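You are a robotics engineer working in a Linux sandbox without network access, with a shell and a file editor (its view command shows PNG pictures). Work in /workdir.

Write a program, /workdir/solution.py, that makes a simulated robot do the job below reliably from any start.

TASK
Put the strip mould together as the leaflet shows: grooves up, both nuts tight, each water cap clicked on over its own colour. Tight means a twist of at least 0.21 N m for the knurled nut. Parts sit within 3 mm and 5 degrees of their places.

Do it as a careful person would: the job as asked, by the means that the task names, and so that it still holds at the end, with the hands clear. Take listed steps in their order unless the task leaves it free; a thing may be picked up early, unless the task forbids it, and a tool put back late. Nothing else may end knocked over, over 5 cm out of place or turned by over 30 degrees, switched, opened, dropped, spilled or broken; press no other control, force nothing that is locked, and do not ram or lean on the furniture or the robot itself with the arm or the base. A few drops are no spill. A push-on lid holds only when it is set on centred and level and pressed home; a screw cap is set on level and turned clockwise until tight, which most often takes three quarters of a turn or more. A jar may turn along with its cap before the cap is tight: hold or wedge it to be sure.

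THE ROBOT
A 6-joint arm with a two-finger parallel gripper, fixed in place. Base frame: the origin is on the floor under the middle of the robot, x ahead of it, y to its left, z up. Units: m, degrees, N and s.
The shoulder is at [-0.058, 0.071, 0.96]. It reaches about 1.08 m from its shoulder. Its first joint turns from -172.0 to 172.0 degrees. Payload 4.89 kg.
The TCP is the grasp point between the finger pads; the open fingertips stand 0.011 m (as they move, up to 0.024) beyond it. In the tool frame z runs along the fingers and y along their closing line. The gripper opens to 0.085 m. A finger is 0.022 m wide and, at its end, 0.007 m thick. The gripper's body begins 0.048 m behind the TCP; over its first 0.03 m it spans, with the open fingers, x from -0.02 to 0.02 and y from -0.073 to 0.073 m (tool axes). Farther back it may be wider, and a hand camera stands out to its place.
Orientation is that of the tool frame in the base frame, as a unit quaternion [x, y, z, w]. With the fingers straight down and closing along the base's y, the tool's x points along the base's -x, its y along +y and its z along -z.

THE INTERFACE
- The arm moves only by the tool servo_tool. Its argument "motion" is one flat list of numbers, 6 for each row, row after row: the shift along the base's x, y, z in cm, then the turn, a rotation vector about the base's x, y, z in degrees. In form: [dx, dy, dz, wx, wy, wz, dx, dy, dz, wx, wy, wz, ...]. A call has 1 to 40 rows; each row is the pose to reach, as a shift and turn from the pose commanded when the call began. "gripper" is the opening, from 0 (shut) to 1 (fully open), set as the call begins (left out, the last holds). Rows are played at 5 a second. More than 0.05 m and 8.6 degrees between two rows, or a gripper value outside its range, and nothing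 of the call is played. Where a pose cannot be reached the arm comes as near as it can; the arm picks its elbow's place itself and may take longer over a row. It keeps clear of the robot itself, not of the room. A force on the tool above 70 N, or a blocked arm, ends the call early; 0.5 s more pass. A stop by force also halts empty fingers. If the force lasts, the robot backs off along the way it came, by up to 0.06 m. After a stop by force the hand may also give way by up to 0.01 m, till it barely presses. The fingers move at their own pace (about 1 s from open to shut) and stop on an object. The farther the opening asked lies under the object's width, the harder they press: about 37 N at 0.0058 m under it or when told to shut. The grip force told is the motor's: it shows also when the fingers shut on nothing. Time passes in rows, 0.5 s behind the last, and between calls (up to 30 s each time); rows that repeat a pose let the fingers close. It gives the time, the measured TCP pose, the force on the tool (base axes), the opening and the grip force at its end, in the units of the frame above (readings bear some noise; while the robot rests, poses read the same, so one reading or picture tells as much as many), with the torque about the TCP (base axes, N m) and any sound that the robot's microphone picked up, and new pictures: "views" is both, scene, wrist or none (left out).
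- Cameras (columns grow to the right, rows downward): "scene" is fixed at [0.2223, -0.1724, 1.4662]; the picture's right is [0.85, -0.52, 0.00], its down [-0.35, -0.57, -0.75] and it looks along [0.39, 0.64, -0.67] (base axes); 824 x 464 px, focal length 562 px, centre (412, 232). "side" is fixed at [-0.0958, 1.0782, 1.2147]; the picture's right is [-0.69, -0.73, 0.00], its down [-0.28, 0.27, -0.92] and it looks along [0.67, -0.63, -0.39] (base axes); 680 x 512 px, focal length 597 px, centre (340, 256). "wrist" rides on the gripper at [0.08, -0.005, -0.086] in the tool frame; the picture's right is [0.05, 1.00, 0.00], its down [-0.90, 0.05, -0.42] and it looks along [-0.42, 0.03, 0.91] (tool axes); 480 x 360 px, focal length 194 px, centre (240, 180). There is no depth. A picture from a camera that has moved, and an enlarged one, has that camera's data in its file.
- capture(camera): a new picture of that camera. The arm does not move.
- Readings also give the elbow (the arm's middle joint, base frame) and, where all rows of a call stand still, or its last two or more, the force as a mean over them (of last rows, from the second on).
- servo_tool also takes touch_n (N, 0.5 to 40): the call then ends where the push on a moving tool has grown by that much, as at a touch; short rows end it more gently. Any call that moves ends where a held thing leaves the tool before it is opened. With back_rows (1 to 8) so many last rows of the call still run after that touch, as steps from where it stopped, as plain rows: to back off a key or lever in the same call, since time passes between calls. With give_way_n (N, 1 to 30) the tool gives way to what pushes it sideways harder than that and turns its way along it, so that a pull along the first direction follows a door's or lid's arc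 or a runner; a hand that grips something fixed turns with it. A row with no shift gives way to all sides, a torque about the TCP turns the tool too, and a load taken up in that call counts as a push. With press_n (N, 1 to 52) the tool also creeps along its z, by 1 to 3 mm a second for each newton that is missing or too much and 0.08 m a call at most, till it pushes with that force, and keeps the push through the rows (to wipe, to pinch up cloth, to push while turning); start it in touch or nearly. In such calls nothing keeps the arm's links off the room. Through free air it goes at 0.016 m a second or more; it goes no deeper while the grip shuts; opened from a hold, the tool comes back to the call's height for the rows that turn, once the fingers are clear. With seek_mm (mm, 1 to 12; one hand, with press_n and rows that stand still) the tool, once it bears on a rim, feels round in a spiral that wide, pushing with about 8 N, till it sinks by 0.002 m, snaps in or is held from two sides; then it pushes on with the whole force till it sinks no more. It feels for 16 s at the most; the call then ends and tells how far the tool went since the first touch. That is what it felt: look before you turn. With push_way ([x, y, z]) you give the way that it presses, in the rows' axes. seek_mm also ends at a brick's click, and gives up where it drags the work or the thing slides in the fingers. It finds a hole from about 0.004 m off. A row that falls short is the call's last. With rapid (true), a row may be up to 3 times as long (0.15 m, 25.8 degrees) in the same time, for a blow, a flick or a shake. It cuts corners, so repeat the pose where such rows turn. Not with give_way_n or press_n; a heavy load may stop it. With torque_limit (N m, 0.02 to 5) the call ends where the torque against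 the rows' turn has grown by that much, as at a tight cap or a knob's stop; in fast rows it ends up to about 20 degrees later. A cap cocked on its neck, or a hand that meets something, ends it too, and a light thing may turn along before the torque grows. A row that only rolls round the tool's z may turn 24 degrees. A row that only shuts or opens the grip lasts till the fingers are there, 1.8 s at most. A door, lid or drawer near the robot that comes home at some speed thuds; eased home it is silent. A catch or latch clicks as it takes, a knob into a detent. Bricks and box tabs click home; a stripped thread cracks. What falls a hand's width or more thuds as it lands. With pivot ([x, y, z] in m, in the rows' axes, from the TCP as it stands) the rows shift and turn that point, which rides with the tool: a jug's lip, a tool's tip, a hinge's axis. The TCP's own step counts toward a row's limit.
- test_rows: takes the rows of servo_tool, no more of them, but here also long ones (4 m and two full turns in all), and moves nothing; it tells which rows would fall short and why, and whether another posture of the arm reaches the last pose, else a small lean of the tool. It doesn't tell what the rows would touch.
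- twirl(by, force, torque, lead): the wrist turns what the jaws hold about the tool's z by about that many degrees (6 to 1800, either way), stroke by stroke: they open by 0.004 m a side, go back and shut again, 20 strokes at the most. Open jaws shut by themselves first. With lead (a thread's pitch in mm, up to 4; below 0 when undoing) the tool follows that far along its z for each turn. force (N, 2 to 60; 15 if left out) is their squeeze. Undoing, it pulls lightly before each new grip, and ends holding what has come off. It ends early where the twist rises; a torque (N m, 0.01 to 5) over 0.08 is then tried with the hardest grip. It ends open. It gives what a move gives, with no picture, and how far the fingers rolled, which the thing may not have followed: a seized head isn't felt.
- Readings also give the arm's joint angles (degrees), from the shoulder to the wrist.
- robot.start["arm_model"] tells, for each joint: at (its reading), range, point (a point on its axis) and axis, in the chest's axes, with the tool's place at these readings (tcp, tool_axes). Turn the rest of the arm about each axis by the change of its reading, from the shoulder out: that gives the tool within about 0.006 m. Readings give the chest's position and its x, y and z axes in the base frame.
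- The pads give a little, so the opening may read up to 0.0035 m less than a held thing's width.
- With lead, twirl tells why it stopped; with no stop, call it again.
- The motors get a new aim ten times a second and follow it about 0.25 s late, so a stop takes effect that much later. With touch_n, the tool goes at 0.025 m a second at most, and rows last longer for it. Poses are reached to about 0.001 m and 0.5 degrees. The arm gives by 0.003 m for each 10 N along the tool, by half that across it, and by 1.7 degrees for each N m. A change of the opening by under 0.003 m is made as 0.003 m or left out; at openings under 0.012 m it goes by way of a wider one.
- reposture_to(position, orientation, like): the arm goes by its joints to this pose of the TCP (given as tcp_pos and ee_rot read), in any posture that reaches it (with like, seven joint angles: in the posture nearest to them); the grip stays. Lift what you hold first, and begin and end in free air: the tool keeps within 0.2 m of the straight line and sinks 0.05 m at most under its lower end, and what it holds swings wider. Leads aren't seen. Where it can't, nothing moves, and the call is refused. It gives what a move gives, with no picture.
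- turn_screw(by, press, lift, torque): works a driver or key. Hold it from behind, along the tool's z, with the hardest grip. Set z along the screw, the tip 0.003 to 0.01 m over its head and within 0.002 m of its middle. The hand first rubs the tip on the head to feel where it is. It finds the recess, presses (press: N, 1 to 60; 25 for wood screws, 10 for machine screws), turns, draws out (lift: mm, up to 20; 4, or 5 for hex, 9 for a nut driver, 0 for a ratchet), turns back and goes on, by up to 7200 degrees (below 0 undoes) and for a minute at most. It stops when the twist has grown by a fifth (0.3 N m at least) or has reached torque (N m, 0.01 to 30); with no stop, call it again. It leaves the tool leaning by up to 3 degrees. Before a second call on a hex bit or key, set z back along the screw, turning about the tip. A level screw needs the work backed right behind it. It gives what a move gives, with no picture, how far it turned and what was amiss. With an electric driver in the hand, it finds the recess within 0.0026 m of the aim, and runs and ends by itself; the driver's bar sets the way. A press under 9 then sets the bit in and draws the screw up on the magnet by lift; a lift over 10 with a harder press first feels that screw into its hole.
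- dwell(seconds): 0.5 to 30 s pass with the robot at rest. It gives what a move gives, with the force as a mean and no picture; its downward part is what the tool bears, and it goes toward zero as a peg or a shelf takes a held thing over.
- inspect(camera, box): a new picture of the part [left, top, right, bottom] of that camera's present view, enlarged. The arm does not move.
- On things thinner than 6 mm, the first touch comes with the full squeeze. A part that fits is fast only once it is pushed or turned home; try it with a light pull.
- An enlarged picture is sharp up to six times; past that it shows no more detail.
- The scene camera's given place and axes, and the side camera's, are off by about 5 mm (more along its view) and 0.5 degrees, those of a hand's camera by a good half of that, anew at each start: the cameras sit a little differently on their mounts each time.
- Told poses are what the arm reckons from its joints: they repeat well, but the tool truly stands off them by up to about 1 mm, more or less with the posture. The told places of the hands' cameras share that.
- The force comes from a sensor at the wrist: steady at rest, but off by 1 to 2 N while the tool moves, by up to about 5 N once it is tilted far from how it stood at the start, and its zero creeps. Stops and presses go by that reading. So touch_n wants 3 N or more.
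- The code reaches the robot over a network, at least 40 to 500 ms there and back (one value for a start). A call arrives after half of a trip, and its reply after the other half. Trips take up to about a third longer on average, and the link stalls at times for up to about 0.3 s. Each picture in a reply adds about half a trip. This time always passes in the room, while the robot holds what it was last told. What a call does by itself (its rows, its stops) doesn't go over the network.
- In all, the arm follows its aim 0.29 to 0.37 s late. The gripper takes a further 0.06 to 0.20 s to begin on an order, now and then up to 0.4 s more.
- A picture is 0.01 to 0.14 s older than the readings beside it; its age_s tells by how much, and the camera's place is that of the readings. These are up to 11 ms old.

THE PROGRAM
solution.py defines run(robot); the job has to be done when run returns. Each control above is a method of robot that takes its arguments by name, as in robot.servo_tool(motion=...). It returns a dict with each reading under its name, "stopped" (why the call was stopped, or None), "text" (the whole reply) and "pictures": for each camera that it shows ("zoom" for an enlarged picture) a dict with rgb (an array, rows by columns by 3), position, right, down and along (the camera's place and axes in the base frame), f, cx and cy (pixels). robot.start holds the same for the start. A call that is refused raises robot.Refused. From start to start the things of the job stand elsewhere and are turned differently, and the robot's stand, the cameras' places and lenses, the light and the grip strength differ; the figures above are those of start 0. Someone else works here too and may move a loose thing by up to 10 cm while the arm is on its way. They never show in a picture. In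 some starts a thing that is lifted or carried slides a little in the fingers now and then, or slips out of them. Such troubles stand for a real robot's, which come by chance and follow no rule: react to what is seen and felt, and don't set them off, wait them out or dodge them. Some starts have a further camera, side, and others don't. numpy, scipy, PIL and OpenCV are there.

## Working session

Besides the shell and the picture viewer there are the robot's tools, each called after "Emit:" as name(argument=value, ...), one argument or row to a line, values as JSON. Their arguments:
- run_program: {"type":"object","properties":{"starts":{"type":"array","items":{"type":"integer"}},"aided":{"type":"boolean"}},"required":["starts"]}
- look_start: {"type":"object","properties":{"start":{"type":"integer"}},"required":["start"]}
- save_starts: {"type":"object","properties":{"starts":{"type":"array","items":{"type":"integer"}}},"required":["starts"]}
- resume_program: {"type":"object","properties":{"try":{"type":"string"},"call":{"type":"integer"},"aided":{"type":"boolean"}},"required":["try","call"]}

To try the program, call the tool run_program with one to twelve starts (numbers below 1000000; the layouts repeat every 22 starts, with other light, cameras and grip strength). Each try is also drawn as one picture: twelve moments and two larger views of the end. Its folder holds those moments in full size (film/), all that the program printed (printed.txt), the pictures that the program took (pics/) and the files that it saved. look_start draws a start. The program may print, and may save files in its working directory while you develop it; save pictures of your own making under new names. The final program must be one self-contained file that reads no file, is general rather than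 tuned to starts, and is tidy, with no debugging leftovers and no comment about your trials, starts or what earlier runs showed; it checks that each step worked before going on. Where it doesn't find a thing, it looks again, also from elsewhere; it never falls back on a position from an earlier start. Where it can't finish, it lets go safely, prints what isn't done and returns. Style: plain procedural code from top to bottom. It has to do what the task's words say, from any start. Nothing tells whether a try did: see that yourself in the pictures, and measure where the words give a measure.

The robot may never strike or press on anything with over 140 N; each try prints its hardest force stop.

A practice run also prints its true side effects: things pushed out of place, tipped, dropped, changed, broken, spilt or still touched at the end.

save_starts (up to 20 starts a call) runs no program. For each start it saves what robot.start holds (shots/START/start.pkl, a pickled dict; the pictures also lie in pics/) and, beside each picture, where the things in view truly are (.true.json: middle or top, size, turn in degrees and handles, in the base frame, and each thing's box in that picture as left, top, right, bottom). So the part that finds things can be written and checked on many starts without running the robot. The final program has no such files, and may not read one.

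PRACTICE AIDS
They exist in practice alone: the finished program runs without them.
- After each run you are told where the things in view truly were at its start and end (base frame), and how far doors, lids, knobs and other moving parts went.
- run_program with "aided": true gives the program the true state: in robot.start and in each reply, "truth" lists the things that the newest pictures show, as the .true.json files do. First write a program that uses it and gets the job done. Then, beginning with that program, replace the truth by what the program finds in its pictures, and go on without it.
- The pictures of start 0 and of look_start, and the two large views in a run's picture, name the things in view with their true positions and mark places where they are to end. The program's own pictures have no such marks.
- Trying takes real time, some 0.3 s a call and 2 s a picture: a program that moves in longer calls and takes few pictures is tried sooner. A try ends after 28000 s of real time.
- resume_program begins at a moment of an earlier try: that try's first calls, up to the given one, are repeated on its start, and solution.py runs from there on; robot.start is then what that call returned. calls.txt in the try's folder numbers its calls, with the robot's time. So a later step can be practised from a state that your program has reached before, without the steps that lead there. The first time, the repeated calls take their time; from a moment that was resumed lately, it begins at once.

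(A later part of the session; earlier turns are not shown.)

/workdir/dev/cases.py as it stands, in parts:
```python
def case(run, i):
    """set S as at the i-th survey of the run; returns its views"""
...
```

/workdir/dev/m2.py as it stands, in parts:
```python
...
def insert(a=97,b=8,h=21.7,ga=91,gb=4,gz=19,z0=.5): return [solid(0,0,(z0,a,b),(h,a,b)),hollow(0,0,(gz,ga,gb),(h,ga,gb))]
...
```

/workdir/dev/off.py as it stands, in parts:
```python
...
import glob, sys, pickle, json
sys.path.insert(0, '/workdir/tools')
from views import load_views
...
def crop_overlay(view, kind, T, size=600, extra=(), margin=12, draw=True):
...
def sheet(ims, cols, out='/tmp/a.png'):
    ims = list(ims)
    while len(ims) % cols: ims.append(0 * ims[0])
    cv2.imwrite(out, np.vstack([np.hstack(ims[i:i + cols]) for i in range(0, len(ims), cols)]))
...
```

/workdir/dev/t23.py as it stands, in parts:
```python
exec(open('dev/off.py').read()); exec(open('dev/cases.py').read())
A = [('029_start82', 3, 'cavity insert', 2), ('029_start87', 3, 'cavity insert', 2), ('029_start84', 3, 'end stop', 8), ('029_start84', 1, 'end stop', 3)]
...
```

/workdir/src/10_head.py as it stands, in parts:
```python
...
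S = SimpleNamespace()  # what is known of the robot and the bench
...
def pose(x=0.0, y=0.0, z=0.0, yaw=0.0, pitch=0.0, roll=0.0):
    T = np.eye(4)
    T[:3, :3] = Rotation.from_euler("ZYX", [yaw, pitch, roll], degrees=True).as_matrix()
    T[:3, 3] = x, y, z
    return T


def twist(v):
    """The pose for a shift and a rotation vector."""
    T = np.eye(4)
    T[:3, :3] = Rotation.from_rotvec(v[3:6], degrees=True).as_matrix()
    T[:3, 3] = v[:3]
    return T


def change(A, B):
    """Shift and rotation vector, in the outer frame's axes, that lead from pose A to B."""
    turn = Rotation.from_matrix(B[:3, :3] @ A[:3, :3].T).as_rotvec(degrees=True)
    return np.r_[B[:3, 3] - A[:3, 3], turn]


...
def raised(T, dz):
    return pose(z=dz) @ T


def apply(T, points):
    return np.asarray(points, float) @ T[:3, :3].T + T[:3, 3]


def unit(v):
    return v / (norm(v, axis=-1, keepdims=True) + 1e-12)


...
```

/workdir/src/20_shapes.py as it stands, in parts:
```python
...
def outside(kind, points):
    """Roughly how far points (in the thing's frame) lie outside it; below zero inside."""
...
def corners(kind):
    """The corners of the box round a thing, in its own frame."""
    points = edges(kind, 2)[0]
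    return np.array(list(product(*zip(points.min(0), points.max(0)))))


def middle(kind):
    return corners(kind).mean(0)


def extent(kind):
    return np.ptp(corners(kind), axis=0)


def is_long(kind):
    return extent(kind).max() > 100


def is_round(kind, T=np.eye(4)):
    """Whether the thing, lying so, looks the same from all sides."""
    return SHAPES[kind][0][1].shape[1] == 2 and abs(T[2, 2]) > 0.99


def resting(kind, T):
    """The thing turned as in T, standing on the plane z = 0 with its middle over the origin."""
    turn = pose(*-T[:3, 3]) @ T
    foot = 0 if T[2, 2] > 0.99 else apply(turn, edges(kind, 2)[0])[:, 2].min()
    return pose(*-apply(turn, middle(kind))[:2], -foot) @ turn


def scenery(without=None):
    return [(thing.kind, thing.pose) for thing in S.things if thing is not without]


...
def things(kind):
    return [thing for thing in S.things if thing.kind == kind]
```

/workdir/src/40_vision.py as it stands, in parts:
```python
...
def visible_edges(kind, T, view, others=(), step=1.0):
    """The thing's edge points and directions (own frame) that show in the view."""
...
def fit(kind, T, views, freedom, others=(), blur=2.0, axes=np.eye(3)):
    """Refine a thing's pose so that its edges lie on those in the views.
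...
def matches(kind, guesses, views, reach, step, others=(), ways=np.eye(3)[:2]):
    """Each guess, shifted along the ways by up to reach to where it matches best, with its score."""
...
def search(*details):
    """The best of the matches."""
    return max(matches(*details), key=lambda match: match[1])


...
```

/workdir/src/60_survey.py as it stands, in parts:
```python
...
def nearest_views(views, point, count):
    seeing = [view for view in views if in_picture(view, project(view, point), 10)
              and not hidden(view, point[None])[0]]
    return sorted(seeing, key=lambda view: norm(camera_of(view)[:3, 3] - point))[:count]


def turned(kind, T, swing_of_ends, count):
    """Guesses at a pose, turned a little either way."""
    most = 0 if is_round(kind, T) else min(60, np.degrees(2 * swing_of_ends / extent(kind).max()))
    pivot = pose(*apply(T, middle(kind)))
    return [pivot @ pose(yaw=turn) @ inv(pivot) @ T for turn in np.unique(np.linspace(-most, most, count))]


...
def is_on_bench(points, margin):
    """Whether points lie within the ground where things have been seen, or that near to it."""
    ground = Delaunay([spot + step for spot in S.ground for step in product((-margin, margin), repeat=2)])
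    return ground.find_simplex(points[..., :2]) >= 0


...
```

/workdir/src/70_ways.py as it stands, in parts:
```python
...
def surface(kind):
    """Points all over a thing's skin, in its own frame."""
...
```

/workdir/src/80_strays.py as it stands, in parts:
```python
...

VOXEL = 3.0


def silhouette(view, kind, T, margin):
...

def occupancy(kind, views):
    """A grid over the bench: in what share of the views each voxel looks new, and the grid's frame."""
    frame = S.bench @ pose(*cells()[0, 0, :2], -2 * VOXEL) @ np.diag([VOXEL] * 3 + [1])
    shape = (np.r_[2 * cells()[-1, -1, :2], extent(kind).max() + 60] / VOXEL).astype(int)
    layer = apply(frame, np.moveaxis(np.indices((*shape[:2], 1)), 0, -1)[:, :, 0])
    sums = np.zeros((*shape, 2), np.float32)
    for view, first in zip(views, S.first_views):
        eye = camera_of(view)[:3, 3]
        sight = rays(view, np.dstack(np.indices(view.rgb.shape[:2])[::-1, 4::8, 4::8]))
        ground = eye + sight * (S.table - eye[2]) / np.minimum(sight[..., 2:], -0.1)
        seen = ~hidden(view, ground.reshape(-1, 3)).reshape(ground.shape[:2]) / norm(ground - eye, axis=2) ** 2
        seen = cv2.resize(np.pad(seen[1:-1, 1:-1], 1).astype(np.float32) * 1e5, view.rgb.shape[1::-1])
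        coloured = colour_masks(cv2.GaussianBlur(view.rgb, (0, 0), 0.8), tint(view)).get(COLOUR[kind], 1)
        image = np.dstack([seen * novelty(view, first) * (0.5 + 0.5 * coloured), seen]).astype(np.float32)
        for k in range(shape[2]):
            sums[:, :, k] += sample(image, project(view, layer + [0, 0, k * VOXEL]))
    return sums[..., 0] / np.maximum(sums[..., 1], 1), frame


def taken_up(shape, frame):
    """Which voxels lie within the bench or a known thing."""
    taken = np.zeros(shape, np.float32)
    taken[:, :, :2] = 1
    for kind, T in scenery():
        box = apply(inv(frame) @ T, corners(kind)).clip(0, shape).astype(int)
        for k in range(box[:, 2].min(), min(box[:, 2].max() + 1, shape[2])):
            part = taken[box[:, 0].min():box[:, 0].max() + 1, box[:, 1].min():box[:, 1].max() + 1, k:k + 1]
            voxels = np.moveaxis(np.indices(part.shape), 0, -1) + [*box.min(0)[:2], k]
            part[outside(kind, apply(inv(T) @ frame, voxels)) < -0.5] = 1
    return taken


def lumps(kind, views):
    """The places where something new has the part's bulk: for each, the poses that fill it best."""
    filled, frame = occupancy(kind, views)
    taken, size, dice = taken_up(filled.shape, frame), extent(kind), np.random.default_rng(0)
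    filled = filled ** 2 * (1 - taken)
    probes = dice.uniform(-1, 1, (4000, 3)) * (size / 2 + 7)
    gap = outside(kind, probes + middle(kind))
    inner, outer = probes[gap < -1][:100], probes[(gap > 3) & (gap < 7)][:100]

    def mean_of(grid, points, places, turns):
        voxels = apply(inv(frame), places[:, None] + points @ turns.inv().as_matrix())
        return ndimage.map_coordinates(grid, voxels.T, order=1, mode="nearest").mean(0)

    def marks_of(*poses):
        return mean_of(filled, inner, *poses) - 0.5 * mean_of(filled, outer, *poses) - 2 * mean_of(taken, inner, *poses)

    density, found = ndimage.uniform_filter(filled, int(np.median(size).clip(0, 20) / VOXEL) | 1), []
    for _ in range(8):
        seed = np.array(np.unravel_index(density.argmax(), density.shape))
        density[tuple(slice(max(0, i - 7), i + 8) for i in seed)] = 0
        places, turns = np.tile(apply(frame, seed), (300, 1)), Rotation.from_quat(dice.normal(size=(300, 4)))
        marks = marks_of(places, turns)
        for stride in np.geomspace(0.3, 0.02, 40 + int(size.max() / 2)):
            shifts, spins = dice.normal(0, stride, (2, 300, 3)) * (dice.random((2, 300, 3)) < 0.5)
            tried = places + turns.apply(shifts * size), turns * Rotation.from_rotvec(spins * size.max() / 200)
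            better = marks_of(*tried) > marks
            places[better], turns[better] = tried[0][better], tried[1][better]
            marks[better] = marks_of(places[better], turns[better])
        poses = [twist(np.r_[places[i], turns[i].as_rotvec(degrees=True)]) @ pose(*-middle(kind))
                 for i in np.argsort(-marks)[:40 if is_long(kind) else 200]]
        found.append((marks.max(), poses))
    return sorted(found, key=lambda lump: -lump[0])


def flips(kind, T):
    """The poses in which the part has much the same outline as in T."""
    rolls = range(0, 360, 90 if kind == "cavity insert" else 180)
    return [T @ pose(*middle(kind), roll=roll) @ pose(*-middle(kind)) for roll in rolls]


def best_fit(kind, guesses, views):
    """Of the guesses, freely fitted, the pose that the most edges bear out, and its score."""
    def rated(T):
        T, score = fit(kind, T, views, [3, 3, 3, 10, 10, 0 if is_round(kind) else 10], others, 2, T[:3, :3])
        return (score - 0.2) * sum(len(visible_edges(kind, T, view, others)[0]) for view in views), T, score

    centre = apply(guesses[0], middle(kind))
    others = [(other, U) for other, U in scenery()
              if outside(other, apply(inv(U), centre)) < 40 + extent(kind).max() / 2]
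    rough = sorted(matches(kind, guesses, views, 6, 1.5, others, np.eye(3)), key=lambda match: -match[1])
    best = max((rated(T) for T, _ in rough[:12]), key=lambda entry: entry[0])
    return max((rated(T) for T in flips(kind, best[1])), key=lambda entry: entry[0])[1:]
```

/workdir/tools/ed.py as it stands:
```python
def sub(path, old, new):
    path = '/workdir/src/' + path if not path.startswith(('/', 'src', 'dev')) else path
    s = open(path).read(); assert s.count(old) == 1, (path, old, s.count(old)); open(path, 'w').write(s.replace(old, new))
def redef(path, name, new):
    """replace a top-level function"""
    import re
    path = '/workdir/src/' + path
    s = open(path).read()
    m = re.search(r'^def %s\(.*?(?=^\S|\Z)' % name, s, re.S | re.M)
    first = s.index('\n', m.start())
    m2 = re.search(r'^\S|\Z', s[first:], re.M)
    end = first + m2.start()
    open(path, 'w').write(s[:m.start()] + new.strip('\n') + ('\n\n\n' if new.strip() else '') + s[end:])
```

View /tmp/c.png

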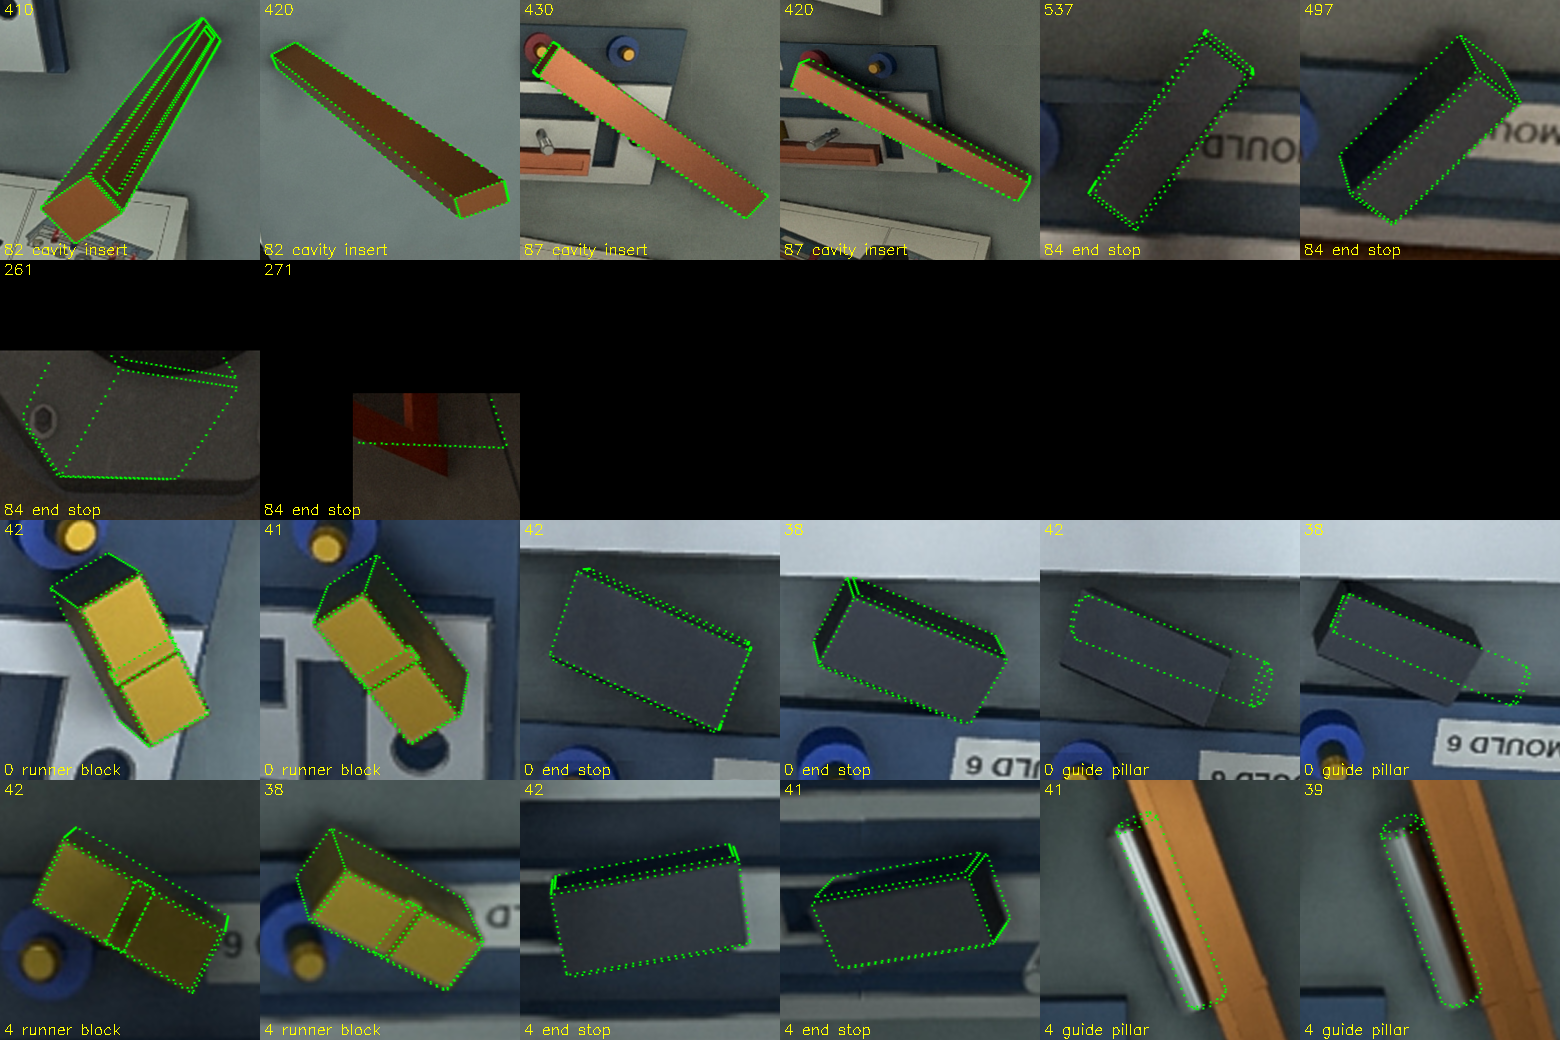

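```bash
cd /workdir && python3 - <<'E'
import sys
sys.path.insert(0,'/workdir/tools')
from ed import *
redef('80_strays.py', 'lumps', '''
def lumps(kind, views):
    """The places where something new has the part's bulk: for each a mark and the poses that fill it best."""
    filled, frame = occupancy(kind, views)
    taken, size, dice = taken_up(filled.shape, frame, scenery(), -0.5), extent(kind), np.random.default_rng(0)
    taken[:, :, :2] = 1
    filled = filled ** 2 * (1 - taken)
    probes = dice.uniform(-1, 1, (4000, 3)) * (size / 2 + 7)
    gap = outside(kind, probes + middle(kind))
    inner, outer = probes[gap < -1][:100], probes[(gap > 3) & (gap < 7)][:100]

    def mean_of(grid, points, places, turns):
        voxels = apply(inv(frame), places[:, None] + points @ turns.inv().as_matrix())
        return ndimage.map_coordinates(grid, voxels.T, order=1, mode="nearest").mean(0)

    def marks_of(*poses):
        return mean_of(filled, inner, *poses) - 0.5 * mean_of(filled, outer, *poses) - 2 * mean_of(taken, inner, *poses)

    low = filled[:, :, :int(80 / VOXEL)]
    density = ndimage.uniform_filter(low, 3) - 0.7 * ndimage.uniform_filter(low, 25)
    density *= is_on_bench(apply(frame, voxels_of(low[:, :, :1])), 120)
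    found = []
    for _ in range(8):
        seed = apply(frame, np.unravel_index(density.argmax(), density.shape))
        places, turns = np.tile(seed, (300, 1)), Rotation.from_quat(dice.normal(size=(300, 4)))
        marks = marks_of(places, turns)
        for stride in np.geomspace(0.3, 0.02, 40 + int(size.max() / 2)):  # every pose climbs by itself
            shifts, spins = dice.normal(0, stride, (2, 300, 3)) * (dice.random((2, 300, 3)) < 0.5)
            tried = places + turns.apply(shifts * size), turns * Rotation.from_rotvec(spins * size.max() / 200)
            new = marks_of(*tried)
            better = np.flatnonzero(new - marks >= min(0, (new - marks).max()))
            places[better], turns[better], marks[better] = tried[0][better], tried[1][better], new[better]
        poses = [twist(np.r_[places[i], turns[i].as_rotvec(degrees=True)]) @ pose(*-middle(kind))
                 for i in np.argsort(-marks)[:40 if is_long(kind) else 200]]
        if all(norm(places[marks.argmax()] - apply(others[0], middle(kind))) > 15 for _, others in found):
            found.append((marks.max(), poses))
        density *= 1 - taken_up(low.shape, frame, [(kind, poses[0]), (kind, pose(*seed - middle(kind)))], 12)
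    return sorted(found, key=lambda lump: -lump[0])
''')
redef('80_strays.py', 'taken_up', '''
def taken_up(shape, frame, placed, margin):
    """Which voxels lie within that margin of the placed things."""
    taken = np.zeros(shape, np.float32)
    for kind, T in placed:
        box = apply(inv(frame) @ T, corners(kind))
        low, high = np.clip([box.min(0) - 5, box.max(0) + 6], 0, shape).astype(int)
        for k in range(low[2], high[2]):
            part = taken[low[0]:high[0], low[1]:high[1], k:k + 1]
            part[outside(kind, apply(inv(T) @ frame, voxels_of(part) + [*low[:2], k])) < margin] = 1
    return taken
''')
sub('80_strays.py', '''def occupancy(kind, views):''', '''def voxels_of(grid):
    return np.moveaxis(np.indices(grid.shape[:3]), 0, -1)


def occupancy(kind, views):''')
sub('80_strays.py', '''    layer = apply(frame, np.moveaxis(np.indices((*shape[:2], 1)), 0, -1)[:, :, 0])
    sums = np.zeros((*shape, 2), np.float32)
''', '''    sums = np.zeros((*shape, 2), np.float32)
    layer = apply(frame, voxels_of(sums[:, :, :1])[:, :, 0])
''')
redef('80_strays.py', 'flips', '''
def flips(kind, T):
    """The poses in which the part has much the same outline as in T, as far as they are to be told apart."""
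    rolls = range(0, 360, 90 if kind == "cavity insert" else 180)
    poses = [T @ pose(*middle(kind), roll=roll) @ pose(*-middle(kind)) for roll in rolls]
    return [max(poses, key=lambda U: U[2, 2])] if kind in EITHER_WAY_UP else poses
''')
sub('80_strays.py', 'VOXEL = 3.0\n', 'VOXEL = 3.0\nEITHER_WAY_UP = ("end stop", "guide pillar", "locating ring", "top plate")\n')
redef('80_strays.py', 'best_fit', '''
def best_fit(kind, guesses, views):
    """Of the guesses, fitted freely or flat on the bench, the pose that the most edges bear out, and its score."""
    def rated(T, score):  # a part neither floats nor sinks into anything
        skin = apply(T, surface(kind))
        gap = min([skin[:, 2].min() - S.table] + [outside(other, apply(inv(U), skin)).min() for other, U in others])
        count = sum(len(visible_edges(kind, T, view, others)[0]) for view in views)
        score -= np.clip(abs(gap) - 1.5, 0, 5) * 0.04
        return (score - 0.2 + 0.04 * is_flat(kind, T)) * count, T, score

    def fits(guess):
        T, score = fit(kind, guess, views, [3, 3, 3, 10, 10, 0 if is_round(kind) else 10], others, 2, guess[:3, :3])
        yield rated(T, score)
        flat = pose(*apply(T, middle(kind))[:2], S.table) @ resting(kind, settled(kind, T))
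        if abs(flat[2, 3] - T[2, 3]) < 8:
            yield rated(*fit(kind, flat, views, [3, 3, 0, 0, 0, 0 if is_round(kind, flat) else 10], others, 2))

    def best_of(poses):
        return max((entry for T in poses for entry in fits(T)), key=lambda entry: entry[0])[1:]

    centre = apply(guesses[0], middle(kind))
    others = [(other, U) for other, U in scenery()
              if outside(other, apply(inv(U), centre)) < 40 + extent(kind).max() / 2]
    rough = sorted(matches(kind, guesses, views, 6, 1.5, others, np.eye(3)), key=lambda match: -match[1])
    return best_of(flips(kind, best_of(T for T, _ in rough[:12])[0]))
''')
sub('20_shapes.py', '''def scenery(without=None):''', '''def settled(kind, T):
    """The thing at T, tipped about its middle by the least turn that lays it level."""
    up = T[2, :3]
    level = [unit(up * keep) for keep in ([(1, 1, 0), (0, 0, 1)] if is_round(kind) else np.eye(3))]
    turn = Rotation.align_vectors([up], [max(level, key=lambda way: way @ up)])[0]
    return T @ twist(np.r_[middle(kind), turn.as_rotvec(degrees=True)]) @ pose(*-middle(kind))


def is_flat(kind, T):
    """Whether the thing lies level on the bench itself."""
    return np.allclose(T[2], raised(resting(kind, settled(kind, T)), S.table)[2], atol=0.01)


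def scenery(without=None):''')
s = open('dev/t23.py').read()
s = s.replace("L[:4]", "L[:3]")
open('dev/t23.py', 'w').write(s)
E
python3 -c "import scipy; print(scipy.__version__)"
(timeout 570 python3 dev/t23.py 'A[3:]+B[2:3]+B[5:]' /tmp/a.png > /tmp/a.log 2>&1 & timeout 570 python3 dev/t23.py 'C' /tmp/b.png > /tmp/b.log 2>&1; wait); cat /tmp/a.log /tmp/b.log; python3 -c "
import cv2, numpy as np
cv2.imwrite('/tmp/c.png', np.vstack([cv2.imread('/tmp/a.png'), cv2.imread('/tmp/b.png')]))"
```

```text
1.16.1
029_start84 1 end stop None time 7 [0.55, 0.55, 0.54, 0.53, 0.52, 0.44, 0.42, 0.32]
     0.55 -0.03 [482.1  59.2  80.6] [-0.95  0.27  0.15] moved [  3.  -0. -17.] 14
     0.55 0.01 [ 420.5 -309.8   74.6] [-0.93 -0.1   0.34] moved [-16.  -2. -40.] 17
     0.54 0.57 [ 21.  -64.4  19.5] [0.01 0.01 1.  ] moved [-9. -2. -0.] 30
028_start0 3 guide pillar [124. -15.  32.] time 8 [0.79, 0.48, 0.4, 0.3, 0.2]
     0.79 0.27 [ 40.6 -86.5  27. ] [-0.61 -0.44  0.67] moved [ 6. -5. 21.] 15
     0.48 0.68 [123.2 -13.5  47.9] [ 0.01 -0.    1.  ] moved [ 2. -0.  0.] 20
     0.4 0.32 [-117.3  -40.5   38.2] [ 0.68 -0.72  0.15] moved [6. 3. 4.] 25
028_start4 3 guide pillar [-117.  -51.   44.] time 8 [0.55, 0.52, 0.47, 0.26]
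     0.55 0.25 [-17.2  -6.4  33.9] [-0.46  0.82  0.34] moved [  4. -11.  -5.] 13
     0.52 0.14 [-21.8 -18.3   6.1] [-0.68  0.74 -0.  ] moved [-17.   3. -16.] 19
     0.47 0.22 [-165.3  -95.5    6. ] [-0.98  0.18 -0.  ] moved [ 0.  1. -1.] 25
028_start10 3 runner block [-48. -56.  44.] time 7 [0.87, 0.14, 0.12, 0.07]
     0.87 0.74 [  6.8 -45.9  20.6] [ 0.    0.65 -0.76] moved [-1.  0. -1.] 16
     0.14 0.52 [186.    4.4   6.7] [ 0.01 -1.    0.04] moved [ -7. -10.  -1.] 28
     0.12 0.3 [-134.7  -33.3   33.8] [0.07 0.08 0.99] moved [-12.   1.  -4.] 37
028_start10 3 end stop [130.  13.  32.] time 8 [0.53, 0.46, 0.31, 0.26, 0.12]
     0.53 0.69 [186.2   8.5   6.5] [-0.    1.    0.02] moved [  2. -10.  -4.] 20
     0.46 0.3 [-123.8  -25.    46.2] [-0.93  0.2   0.31] moved [-1. -7.  4.] 30
     0.31 0.19 [186.9  -3.4  28. ] [-0.76  0.38  0.53] moved [-3. -4.  6.] 41
028_start10 3 guide pillar [-131.  -23.   32.] time 7 [0.58, 0.52, 0.27, 0.22]
     0.58 0.34 [171.6   9.2  21.3] [ 0.46 -0.72  0.52] moved [ 1.  4. 14.] 15
     0.52 0.71 [-131.2  -23.3   50. ] [ 0. -0.  1.] moved [-1. -1.  2.] 20
     0.27 0.31 [ -2.8 -68.   17.3] [ 0.85 -0.03  0.53] moved [-13.  12.   4.] 26
028_start13 3 runner block [-41. -48.  42.] time 7 [0.75, 0.16, 0.11, 0.06]
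     0.75 0.69 [-26.9 -45.4  27.2] [-0.58 -0.01  0.81] moved [ 2.  1. -3.] 16
     0.16 0.46 [132.6 -66.8  19.5] [-0.02  0.02  1.  ] moved [15. -6.  5.] 28
     0.11 0.22 [237.7 -14.2   6.9] [0. 1. 0.] moved [  6.  -7. -25.] 36
028_start13 3 end stop [135. -57.  32.] time 7 [0.67, 0.31, 0.22, 0.11]
     0.67 0.61 [133.8 -63.1  18.9] [-0. -0.  1.] moved [ 5. -1.  7.] 19
     0.31 0.43 [-26.4 -48.4  24.7] [0.58 0.02 0.81] moved [ 0. -2. -2.] 29
     0.22 0.3 [52.6  8.8 49.6] [-0.96  0.16  0.25] moved [ 4. -6.  6.] 39
028_start13 3 guide pillar [46.  6. 66.] time 7 [0.68, 0.33, 0.29, 0.13]
     0.68 0.32 [138.9 -62.1  14.9] [ 0.44 -0.9   0.04] moved [ 2. -4.  2.] 13
     0.33 0.69 [45.8  6.9 48. ] [0. 0. 1.] moved [  2.   0. -10.] 18
     0.29 0.23 [-25.1 -53.1  34.6] [0.71 0.02 0.71] moved [ 2. -8. 20.] 24
028_start9 3 locating ring [-34.  13.  68.] time 7 [0.58, 0.37, 0.31, 0.29, 0.29, 0.23, 0.2]
     0.58 0.74 [-33.   14.3  46.8] [ 0.   -0.01  1.  ] moved [-0.  1.  1.] 16
     0.37 0.24 [-116.5  -46.7   29.1] [ 0.02 -0.85  0.53] moved [  1. -18.   4.] 25
     0.31 0.36 [-129.4   -6.9   27.8] [-0.16 -0.03  0.99] moved [ 1. -2.  3.] 31
028_start9 3 sprue bush [-119.  -33.   54.] time 6 [0.68, 0.58, 0.33, 0.31, 0.29]
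     0.68 0.25 [-30.3  23.8  40.9] [ 0.56  0.82 -0.11] moved [-1. -4. -8.] 13
     0.58 0.6 [-127.6  -49.5   18.9] [-0.   -0.02  1.  ] moved [ 1.  0. -3.] 22
     0.33 0.33 [139.6 -25.7  27.5] [ 0.77  0.64 -0.03] moved [  5. -14.  -2.] 29
028_start9 3 red cap [134. -68.  32.] time 6 [0.88, 0.17, 0.15, 0.12, 0.1, 0.08, 0.05]
     0.88 0.73 [133.5 -68.1  17.5] [-0.   -0.01  1.  ] moved [-0.  0. -1.] 11
     0.17 0.2 [-39.5  25.   42.1] [ 0.98 -0.19 -0.  ] moved [-0.  2. -7.] 17
     0.15 0.37 [-128.2  -46.5   23.8] [-0.16 -0.43  0.89] moved [ 1. -4.  6.] 22
028_start12 3 red cap [124. -41.  52.] time 6 [0.91, 0.21, 0.17, 0.1, 0.09, 0.05]
     0.91 0.61 [ 113.2 -103.4    7.7] [ 0.53 -0.85 -0.  ] moved [ 1. -0. -0.] 11
     0.21 0.44 [ 15.2 -53.8  16.5] [-0.22  0.97  0.08] moved [ 3. -3.  0.] 17
     0.17 0.35 [-137.8  -50.7   18.8] [ 0.05 -0.28 -0.96] moved [-2.  4. -1.] 22
028_start12 3 guide bush [ 39. -50.  40.] time 6 [0.84, 0.27, 0.22, 0.21, 0.16, 0.08]
     0.84 0.61 [ 13.8 -54.9  17.9] [ 0.93 -0.24  0.26] moved [-0.  0.  0.] 15
     0.27 0.19 [219.5  -5.9  31.3] [ 0.62 -0.31  0.72] moved [-8. -4.  6.] 21
     0.22 0.18 [207.4 -48.   29.5] [-0.88  0.14 -0.46] moved [-5.  5.  2.] 28
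028_start12 3 sprue bush [-136.  -53.   26.] time 6 [0.53, 0.37, 0.35, 0.34, 0.24, 0.18]
     0.53 0.28 [-121.4  -18.1   27.6] [ 0.79 -0.08  0.61] moved [35. -6.  0.] 12
     0.37 0.27 [131.3 -22.   18.2] [-0.54  0.5   0.68] moved [12. -4. -7.] 18
     0.35 0.32 [ 16.  -53.9  16.7] [0.39 0.5  0.77] moved [-0.  7. -0.] 26
028_start16 3 guide bush [-135.   -0.   74.] time 6 [0.43, 0.2, 0.17, 0.1, 0.09, 0.08, 0.08, 0.04]
     0.43 0.74 [-175.9   -8.8    9.1] [-0.  0. -1.] moved [ 2.  2. -1.] 15
     0.2 0.26 [ -24.7 -133.2   11.5] [-1.    0.07  0.  ] moved [6. 2. 2.] 22
     0.17 0.35 [ 17.8 -76.9  12.1] [ 0.23 -0.08  0.97] moved [ 0. -2.  0.] 31
028_start16 3 blue cap [-42. -31.  54.] time 6 [0.93, 0.18, 0.12, 0.11, 0.1, 0.09, 0.07]
     0.93 0.62 [ -24.7 -135.6    7.8] [ 0.85 -0.53  0.01] moved [-0.  1.  0.] 10
     0.18 0.29 [ 17.6 -77.5  12.6] [-0.47 -0.17 -0.87] moved [ 1.  0. -2.] 15
     0.12 0.59 [-175.1   -9.1   10.4] [-0.03 -0.07  1.  ] moved [-1. -2.  0.] 21
028_start16 3 locating ring [ 36. -45.  54.] time 7 [0.59, 0.34, 0.28, 0.24, 0.14, 0.13, 0.11]
     0.59 0.47 [ 17.4 -75.7  10.2] [0.25 0.17 0.95] moved [ 4. -8. -2.] 17
     0.34 0.28 [-120.8  -31.    23.9] [-0.73  0.67  0.13] moved [ -1.   1. -10.] 26
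     0.28 0.29 [114.4 -31.1  33.6] [0.69 0.56 0.47] moved [-1.  1. -0.] 35
028_start20 3 knurled nut [-133.  -52.   48.] time 6 [0.65, 0.65, 0.32, 0.24, 0.23, 0.19, 0.16]
     0.65 0.68 [-136.2  -54.6   18.2] [ 0.24 -0.09  0.97] moved [ 4. -4. -0.] 15
     0.65 0.26 [ 130.6 -205.2    7.6] [ 0.  0. -1.] moved [ 3. -2. -1.] 22
     0.32 0.24 [135.4 -36.3  31.1] [-0.1  -0.85 -0.52] moved [-2. -1.  1.] 31
028_start20 3 guide bush [-44. -66.  44.] time 6 [0.87, 0.25, 0.21, 0.17, 0.16, 0.15, 0.06]
     0.87 0.73 [ -5.3 -87.7   9.8] [ 0. -0. -1.] moved [-0. -0.  0.] 14
     0.25 0.07 [204.7   4.9  11.3] [-0.98 -0.14  0.15] moved [  4.  -4. -18.] 22
     0.21 0.25 [ -36.2 -131.1    9.8] [ 0.  0. -1.] moved [4. 2. 0.] 28
028_start20 3 blue cap [ 52. -43.  56.] time 6 [0.92, 0.21, 0.19, 0.15, 0.13, 0.08]
     0.92 0.68 [ -33.3 -131.4    8.3] [-1.  0. -0.] moved [ 0. -1.  1.] 10
     0.21 0.62 [ -4.8 -87.9  10.6] [ 0.02 -0.03  1.  ] moved [2. 2. 3.] 16
     0.19 0.32 [-139.5  -58.    18.2] [-0.8   0.5   0.33] moved [-1. -7.  2.] 21
028_start21 3 red cap [36. 14. 58.] time 6 [0.79, 0.21, 0.16, 0.09, 0.08, 0.07, 0.06]
     0.79 0.77 [35.6 14.3 49.3] [0.01 0.   1.  ] moved [-0. -0. -1.] 10
     0.21 0.26 [-43.2  16.2  47.5] [-0.19  0.11  0.98] moved [ 0. -0. -3.] 16
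     0.16 0.33 [113.6   1.9  59.6] [-0.47  0.86 -0.2 ] moved [-1. -5.  9.] 21
028_start21 3 locating ring [118. -11.  76.] time 7 [0.61, 0.39, 0.38, 0.27, 0.14]
     0.61 0.7 [116.6  -6.5  56.7] [ 0.69 -0.35  0.64] moved [-0. -1. -1.] 16
     0.39 0.43 [-122.    -5.9   22.4] [-0.15  0.1   0.98] moved [ 1. -2.  0.] 21
     0.38 0.31 [-124.4  -33.7   32.1] [-0.83 -0.51  0.23] moved [-6. -4. -2.] 30
028_start21 3 guide bush [-53.   7.  66.] time 6 [0.8, 0.16, 0.15, 0.09, 0.08, 0.08]
     0.8 0.81 [-44.1  14.7  50.6] [-0.01  0.01  1.  ] moved [ 1.  2. -5.] 13
     0.16 0.26 [36.4 15.1 49.8] [ 0.12 -0.27  0.95] moved [-1.  2. -1.] 21
     0.15 0.2 [110.3  -2.   48.1] [-0.89 -0.    0.46] moved [-2.  1. -4.] 29
```

View /tmp/c.png

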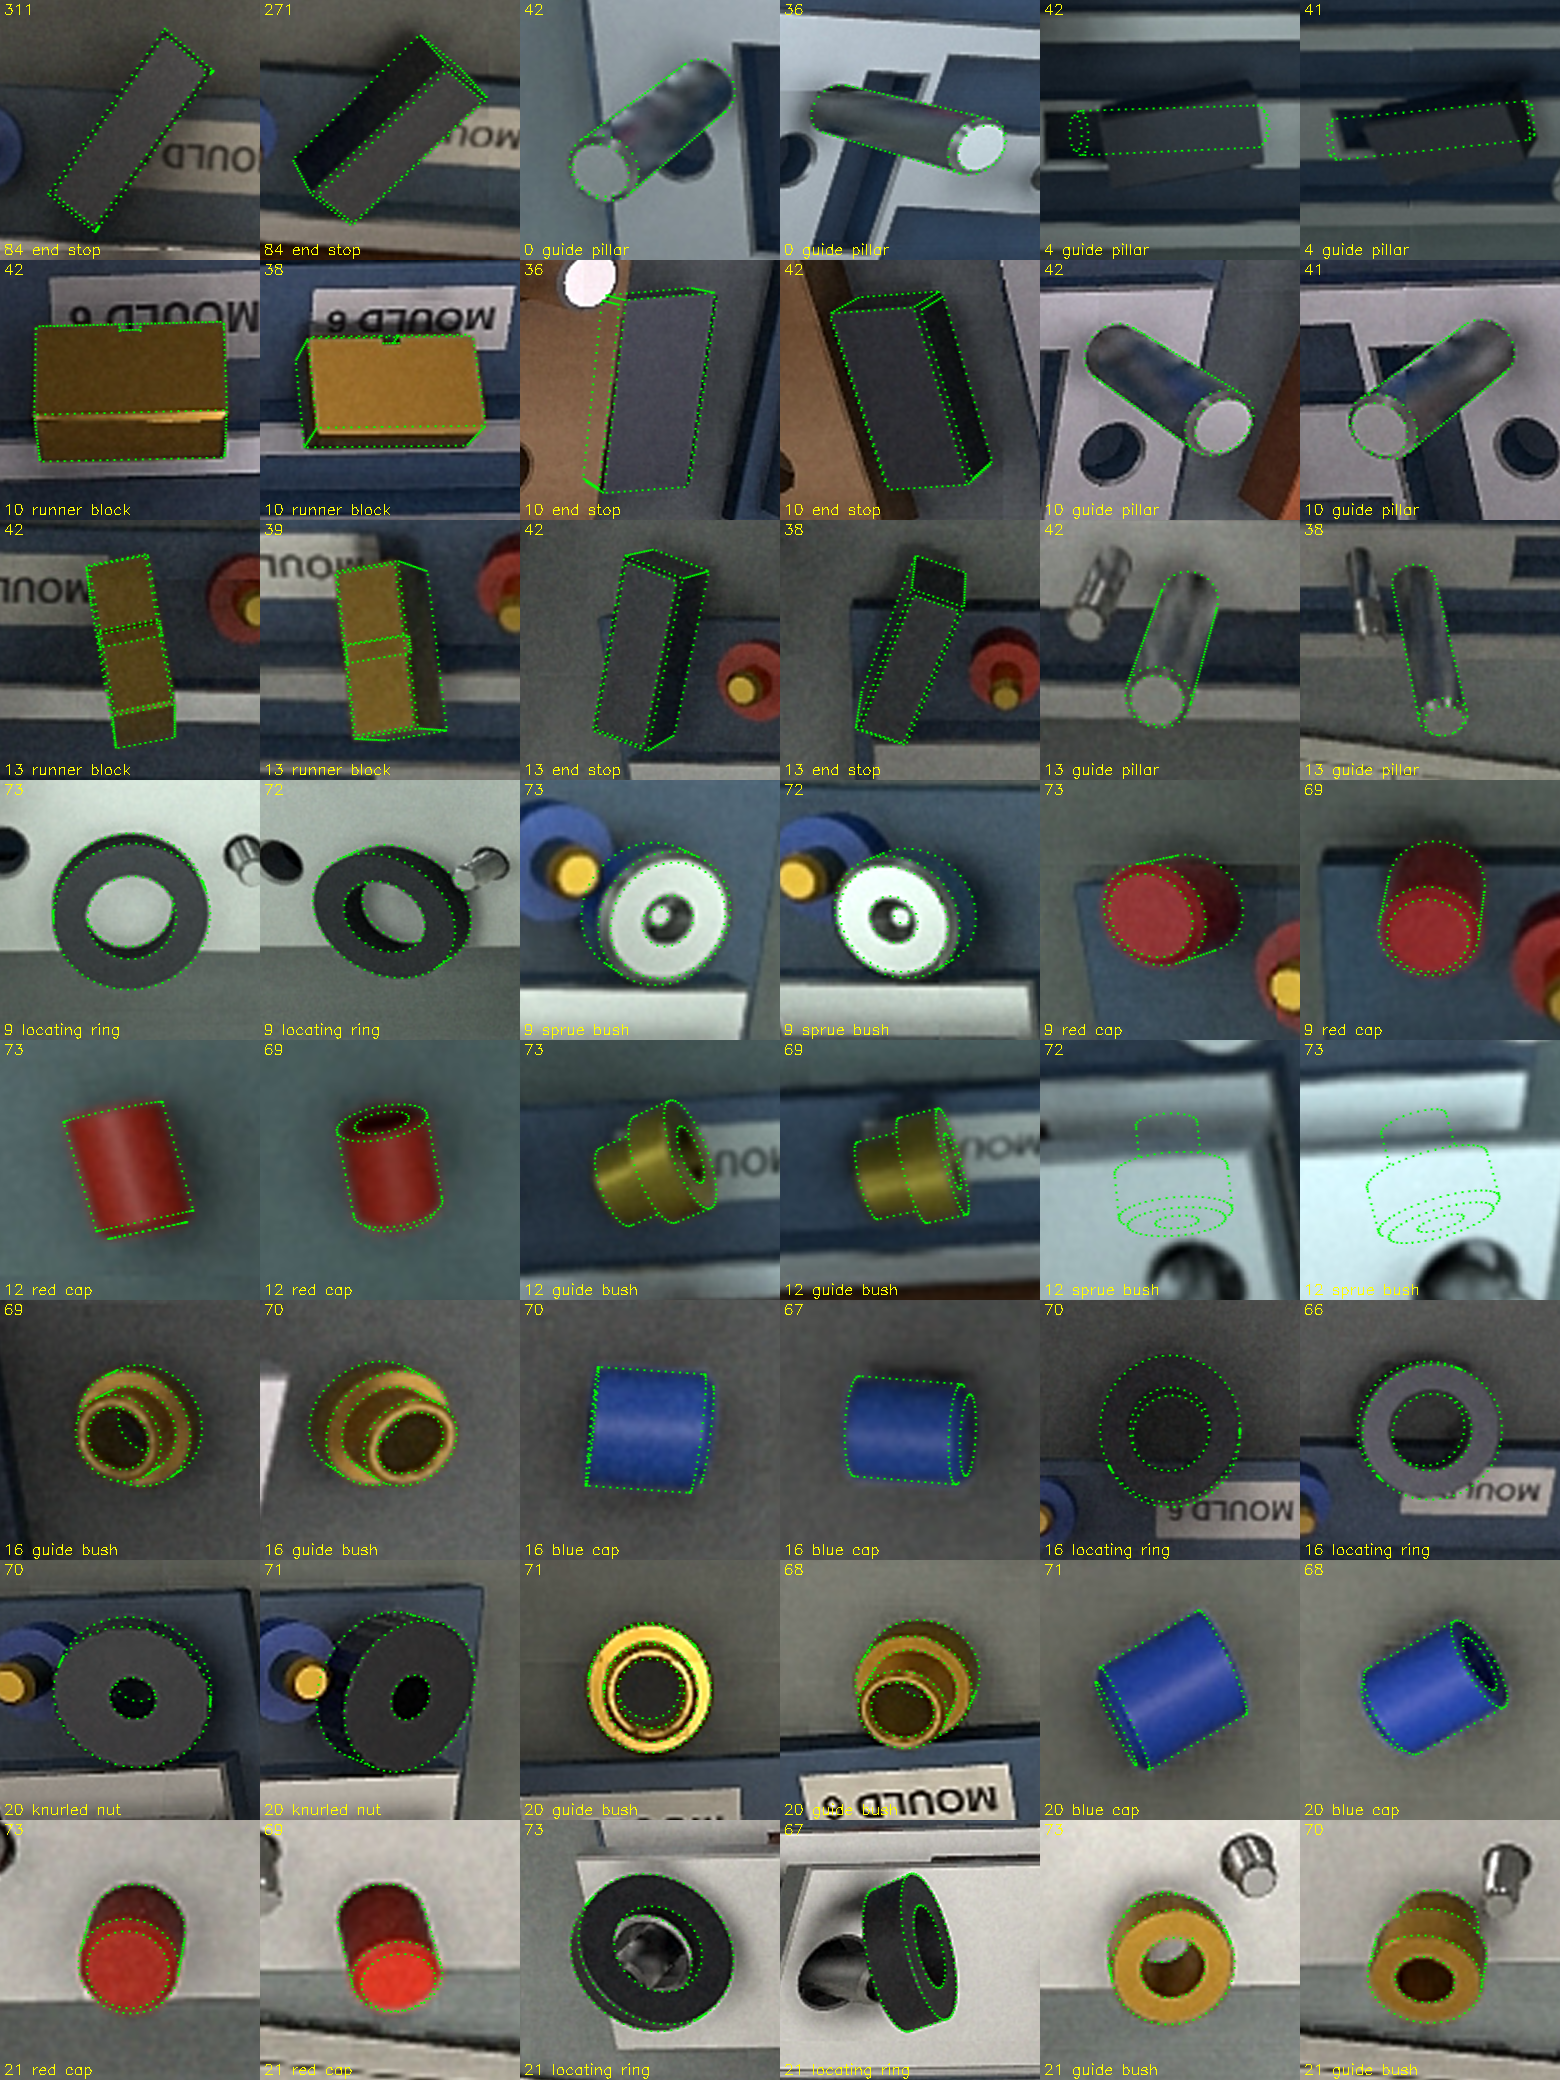

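```bash
cd /workdir && python3 - <<'E'
import sys
sys.path.insert(0,'/workdir/tools')
from ed import *
sub('80_strays.py', '''    taken[:, :, :2] = 1
''', '''    taken[:, :, 1] = 1
    taken = np.maximum.accumulate(taken[:, :, ::-1], axis=2)[:, :, ::-1]  # and all that lies under it
''')
sub('80_strays.py', '''            new = marks_of(*tried)
''', '''            new = marks_of(*tried) - (abs(tried[1].inv().apply(seed - tried[0])) > size / 2 + 6).any(1)
''')
E
cat > dev/t24.py <<'E'
exec(open('dev/off.py').read()); exec(open('dev/cases.py').read())
views = case('028_start4', 3); kind = 'guide pillar'
for t in things('cavity insert'):
    near = nearest_views(views, t.pose[:3, 3], 4)
    T, s = fit(t.kind, t.pose, near, [3, 3, 0, 0, 0, 3]); print(s, change(t.pose, T))
T = S.base @ pose(-165.3, -95.5, 0, 20) @ resting(kind, pose(roll=90))
near = nearest_views(views, apply(T, middle(kind)), 6)
T = search(kind, turned(kind, T, 20, 21), near, 8, 1)[0]
T, s = fit(kind, T, near, [3, 3, 0, 0, 0, 3]); print(s, apply(inv(S.base) @ T, middle(kind)))
sheet([crop_overlay(v, kind, T, 500, [(t.kind, t.pose) for t in things('cavity insert')]) for v in near], 3)
E
python3 dev/t24.py; python3 dev/t23.py 'C[5:6]' /tmp/b.png
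```

```text
0.438833387941225 [ 0.16  0.41  0.    0.    0.   -0.  ]
0.5445812365246026 [0.02 0.11 0.   0.   0.   0.02]
0.332936706592288 [-163.4   -95.44    6.04]
028_start12 3 sprue bush [-136.  -53.   26.] time 6 [0.64, 0.35, 0.34, 0.25, 0.18, 0.12, 0.09]
     0.64 0.56 [-136.3  -51.9   18.3] [-0.  0.  1.] moved [-3.  3.  1.] 15
     0.35 0.39 [ 13.7 -55.2  17.5] [0.82 0.52 0.23] moved [-2.  8.  0.] 23
     0.34 0.26 [ 110.  -102.1   10.2] [ 0.  0. -1.] moved [ 2. -3.  2.] 30
```

View /tmp/a.png

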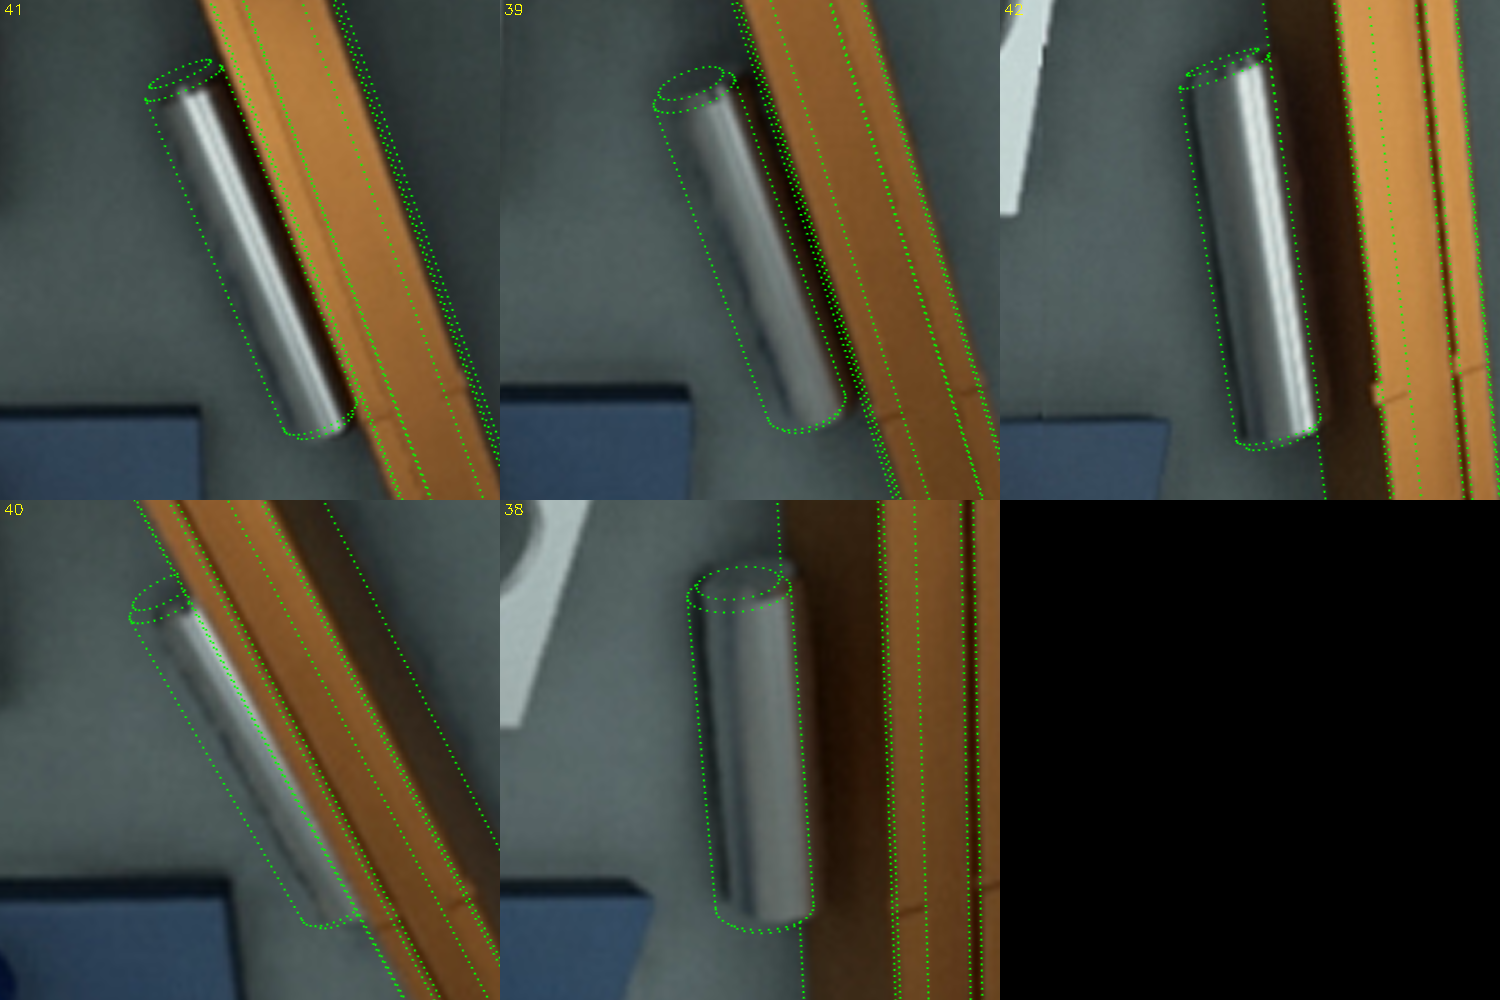

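```bash
cd /workdir && grep -h -B1 "TROUBLE the arm was" runs/027_*/dev.log | cut -c1-420 | head -8; grep -h PRESSED runs/027_*/dev.log | awk '{print $2,$3,$4,$5,$6}' | sort -k4 -n | awk 'NR<6 || NR%6==0'; grep -h "seated" runs/027_*/dev.log | awk '{k=$2" "$3; if(!(k in m)||$4<m[k])m[k]=$4} END{for(k in m)print k,m[k]}'; grep -n -B6 -A3 "has left its place" runs/027_start72/dev.log | cut -c1-200
```

```text
      mv t=291 n=9 {} p [-236.6  -86.2   54.5] err [-0.36 -0.07 -0.04  0.14  0.25 -0.16] F [ 1.2 -1.1 -0.4] T [0.04 0.04 0.01] w 0.0 g 33 stopped in row 8: the held thing left the tool; the commanded pose is now the measured one
TROUBLE the arm was stopped on its way
--
      mv t=98 n=11 {} p [ 0.3 -0.1 64.8] err [ 0.48 -0.11 -0.75 -0.16  0.    0.11] F [-0.2  0.6 -0.3] T [0.07 0.07 0.  ] w 0.0 g 17 stopped in row 10: the held thing left the tool; the commanded pose is now the measured one
TROUBLE the arm was stopped on its way
--
      mv t=440 n=12 {} p [ -61.6 -127.5   94.7] err [ -61.51 -127.61   -0.32    0.16    0.16    3.76] F [-0.6 -0.5 -0.2] T [ 0.08 -0.09  0.01] w 21.5 g 1 stopped in row 5: the held thing left the tool; the commanded pose is now the measured one
TROUBLE the arm was stopped on its way
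cavity insert 14.89 -0.579 False
red cap 17.55 -0.554 True
red cap 23.1 -0.534 True
red cap 13.34 -0.52 True
blue cap 29.15 -0.478 True
cavity insert 13.07 -0.473 False
blue cap 25.8 -0.395 True
blue cap 18.56 -0.356 True
blue cap 22.67 -0.334 True
red cap 19.13 -0.278 True
cavity insert 17.33 -0.226 False
blue cap 14.72 -0.195 True
red cap 18.36 -0.169 True
cavity insert 15.52 -0.065 False
blue cap 18.99 0.063 True
red cap 0.547
knurled nut 0.449
guide pillar 0.589
locating ring 0.14
top plate 0.6
guide bush 0.615
cavity insert 0.507
end stop 0.565
runner block 0.52
sprue bush 0.708
blue cap 0.479
566-      view 98 (360, 480) f 889 real 1124
567-   seated locating ring 0.14 [ 0.58  0.97 -0.03  0.    0.    0.  ]
568-      view 99 (360, 480) f 1067 real 1124
569-   seated sprue bush 0.805 [0.63 0.62 0.06 0.   0.   0.  ]
570-      view 100 (360, 480) f 1067 real 1124
571-   seated knurled nut 0.549 [ 0.12  0.06 -0.03  0.    0.    0.  ]
572:TROUBLE the locating ring has left its place
573-      mv t=768 n=5 {} p [ -0.6 -40.  150.4] err [-0.31 -0.01  0.22  0.05 -0.12  0.03] F [0.2 0.1 0. ] T [-0.02  0.03 -0.01] w 84.8 g 0
574-      mv t=769 n=4 {} p [ -0.5 -39.6 180.2] err [ 0.02  0.42 -0.05  0.03 -0.08  0.02] F [ 0.   0.1 -0.4] T [-0.01  0.01 -0.02] w 84.8 g 0
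575-   travel height 150.0 stops 1 1
```

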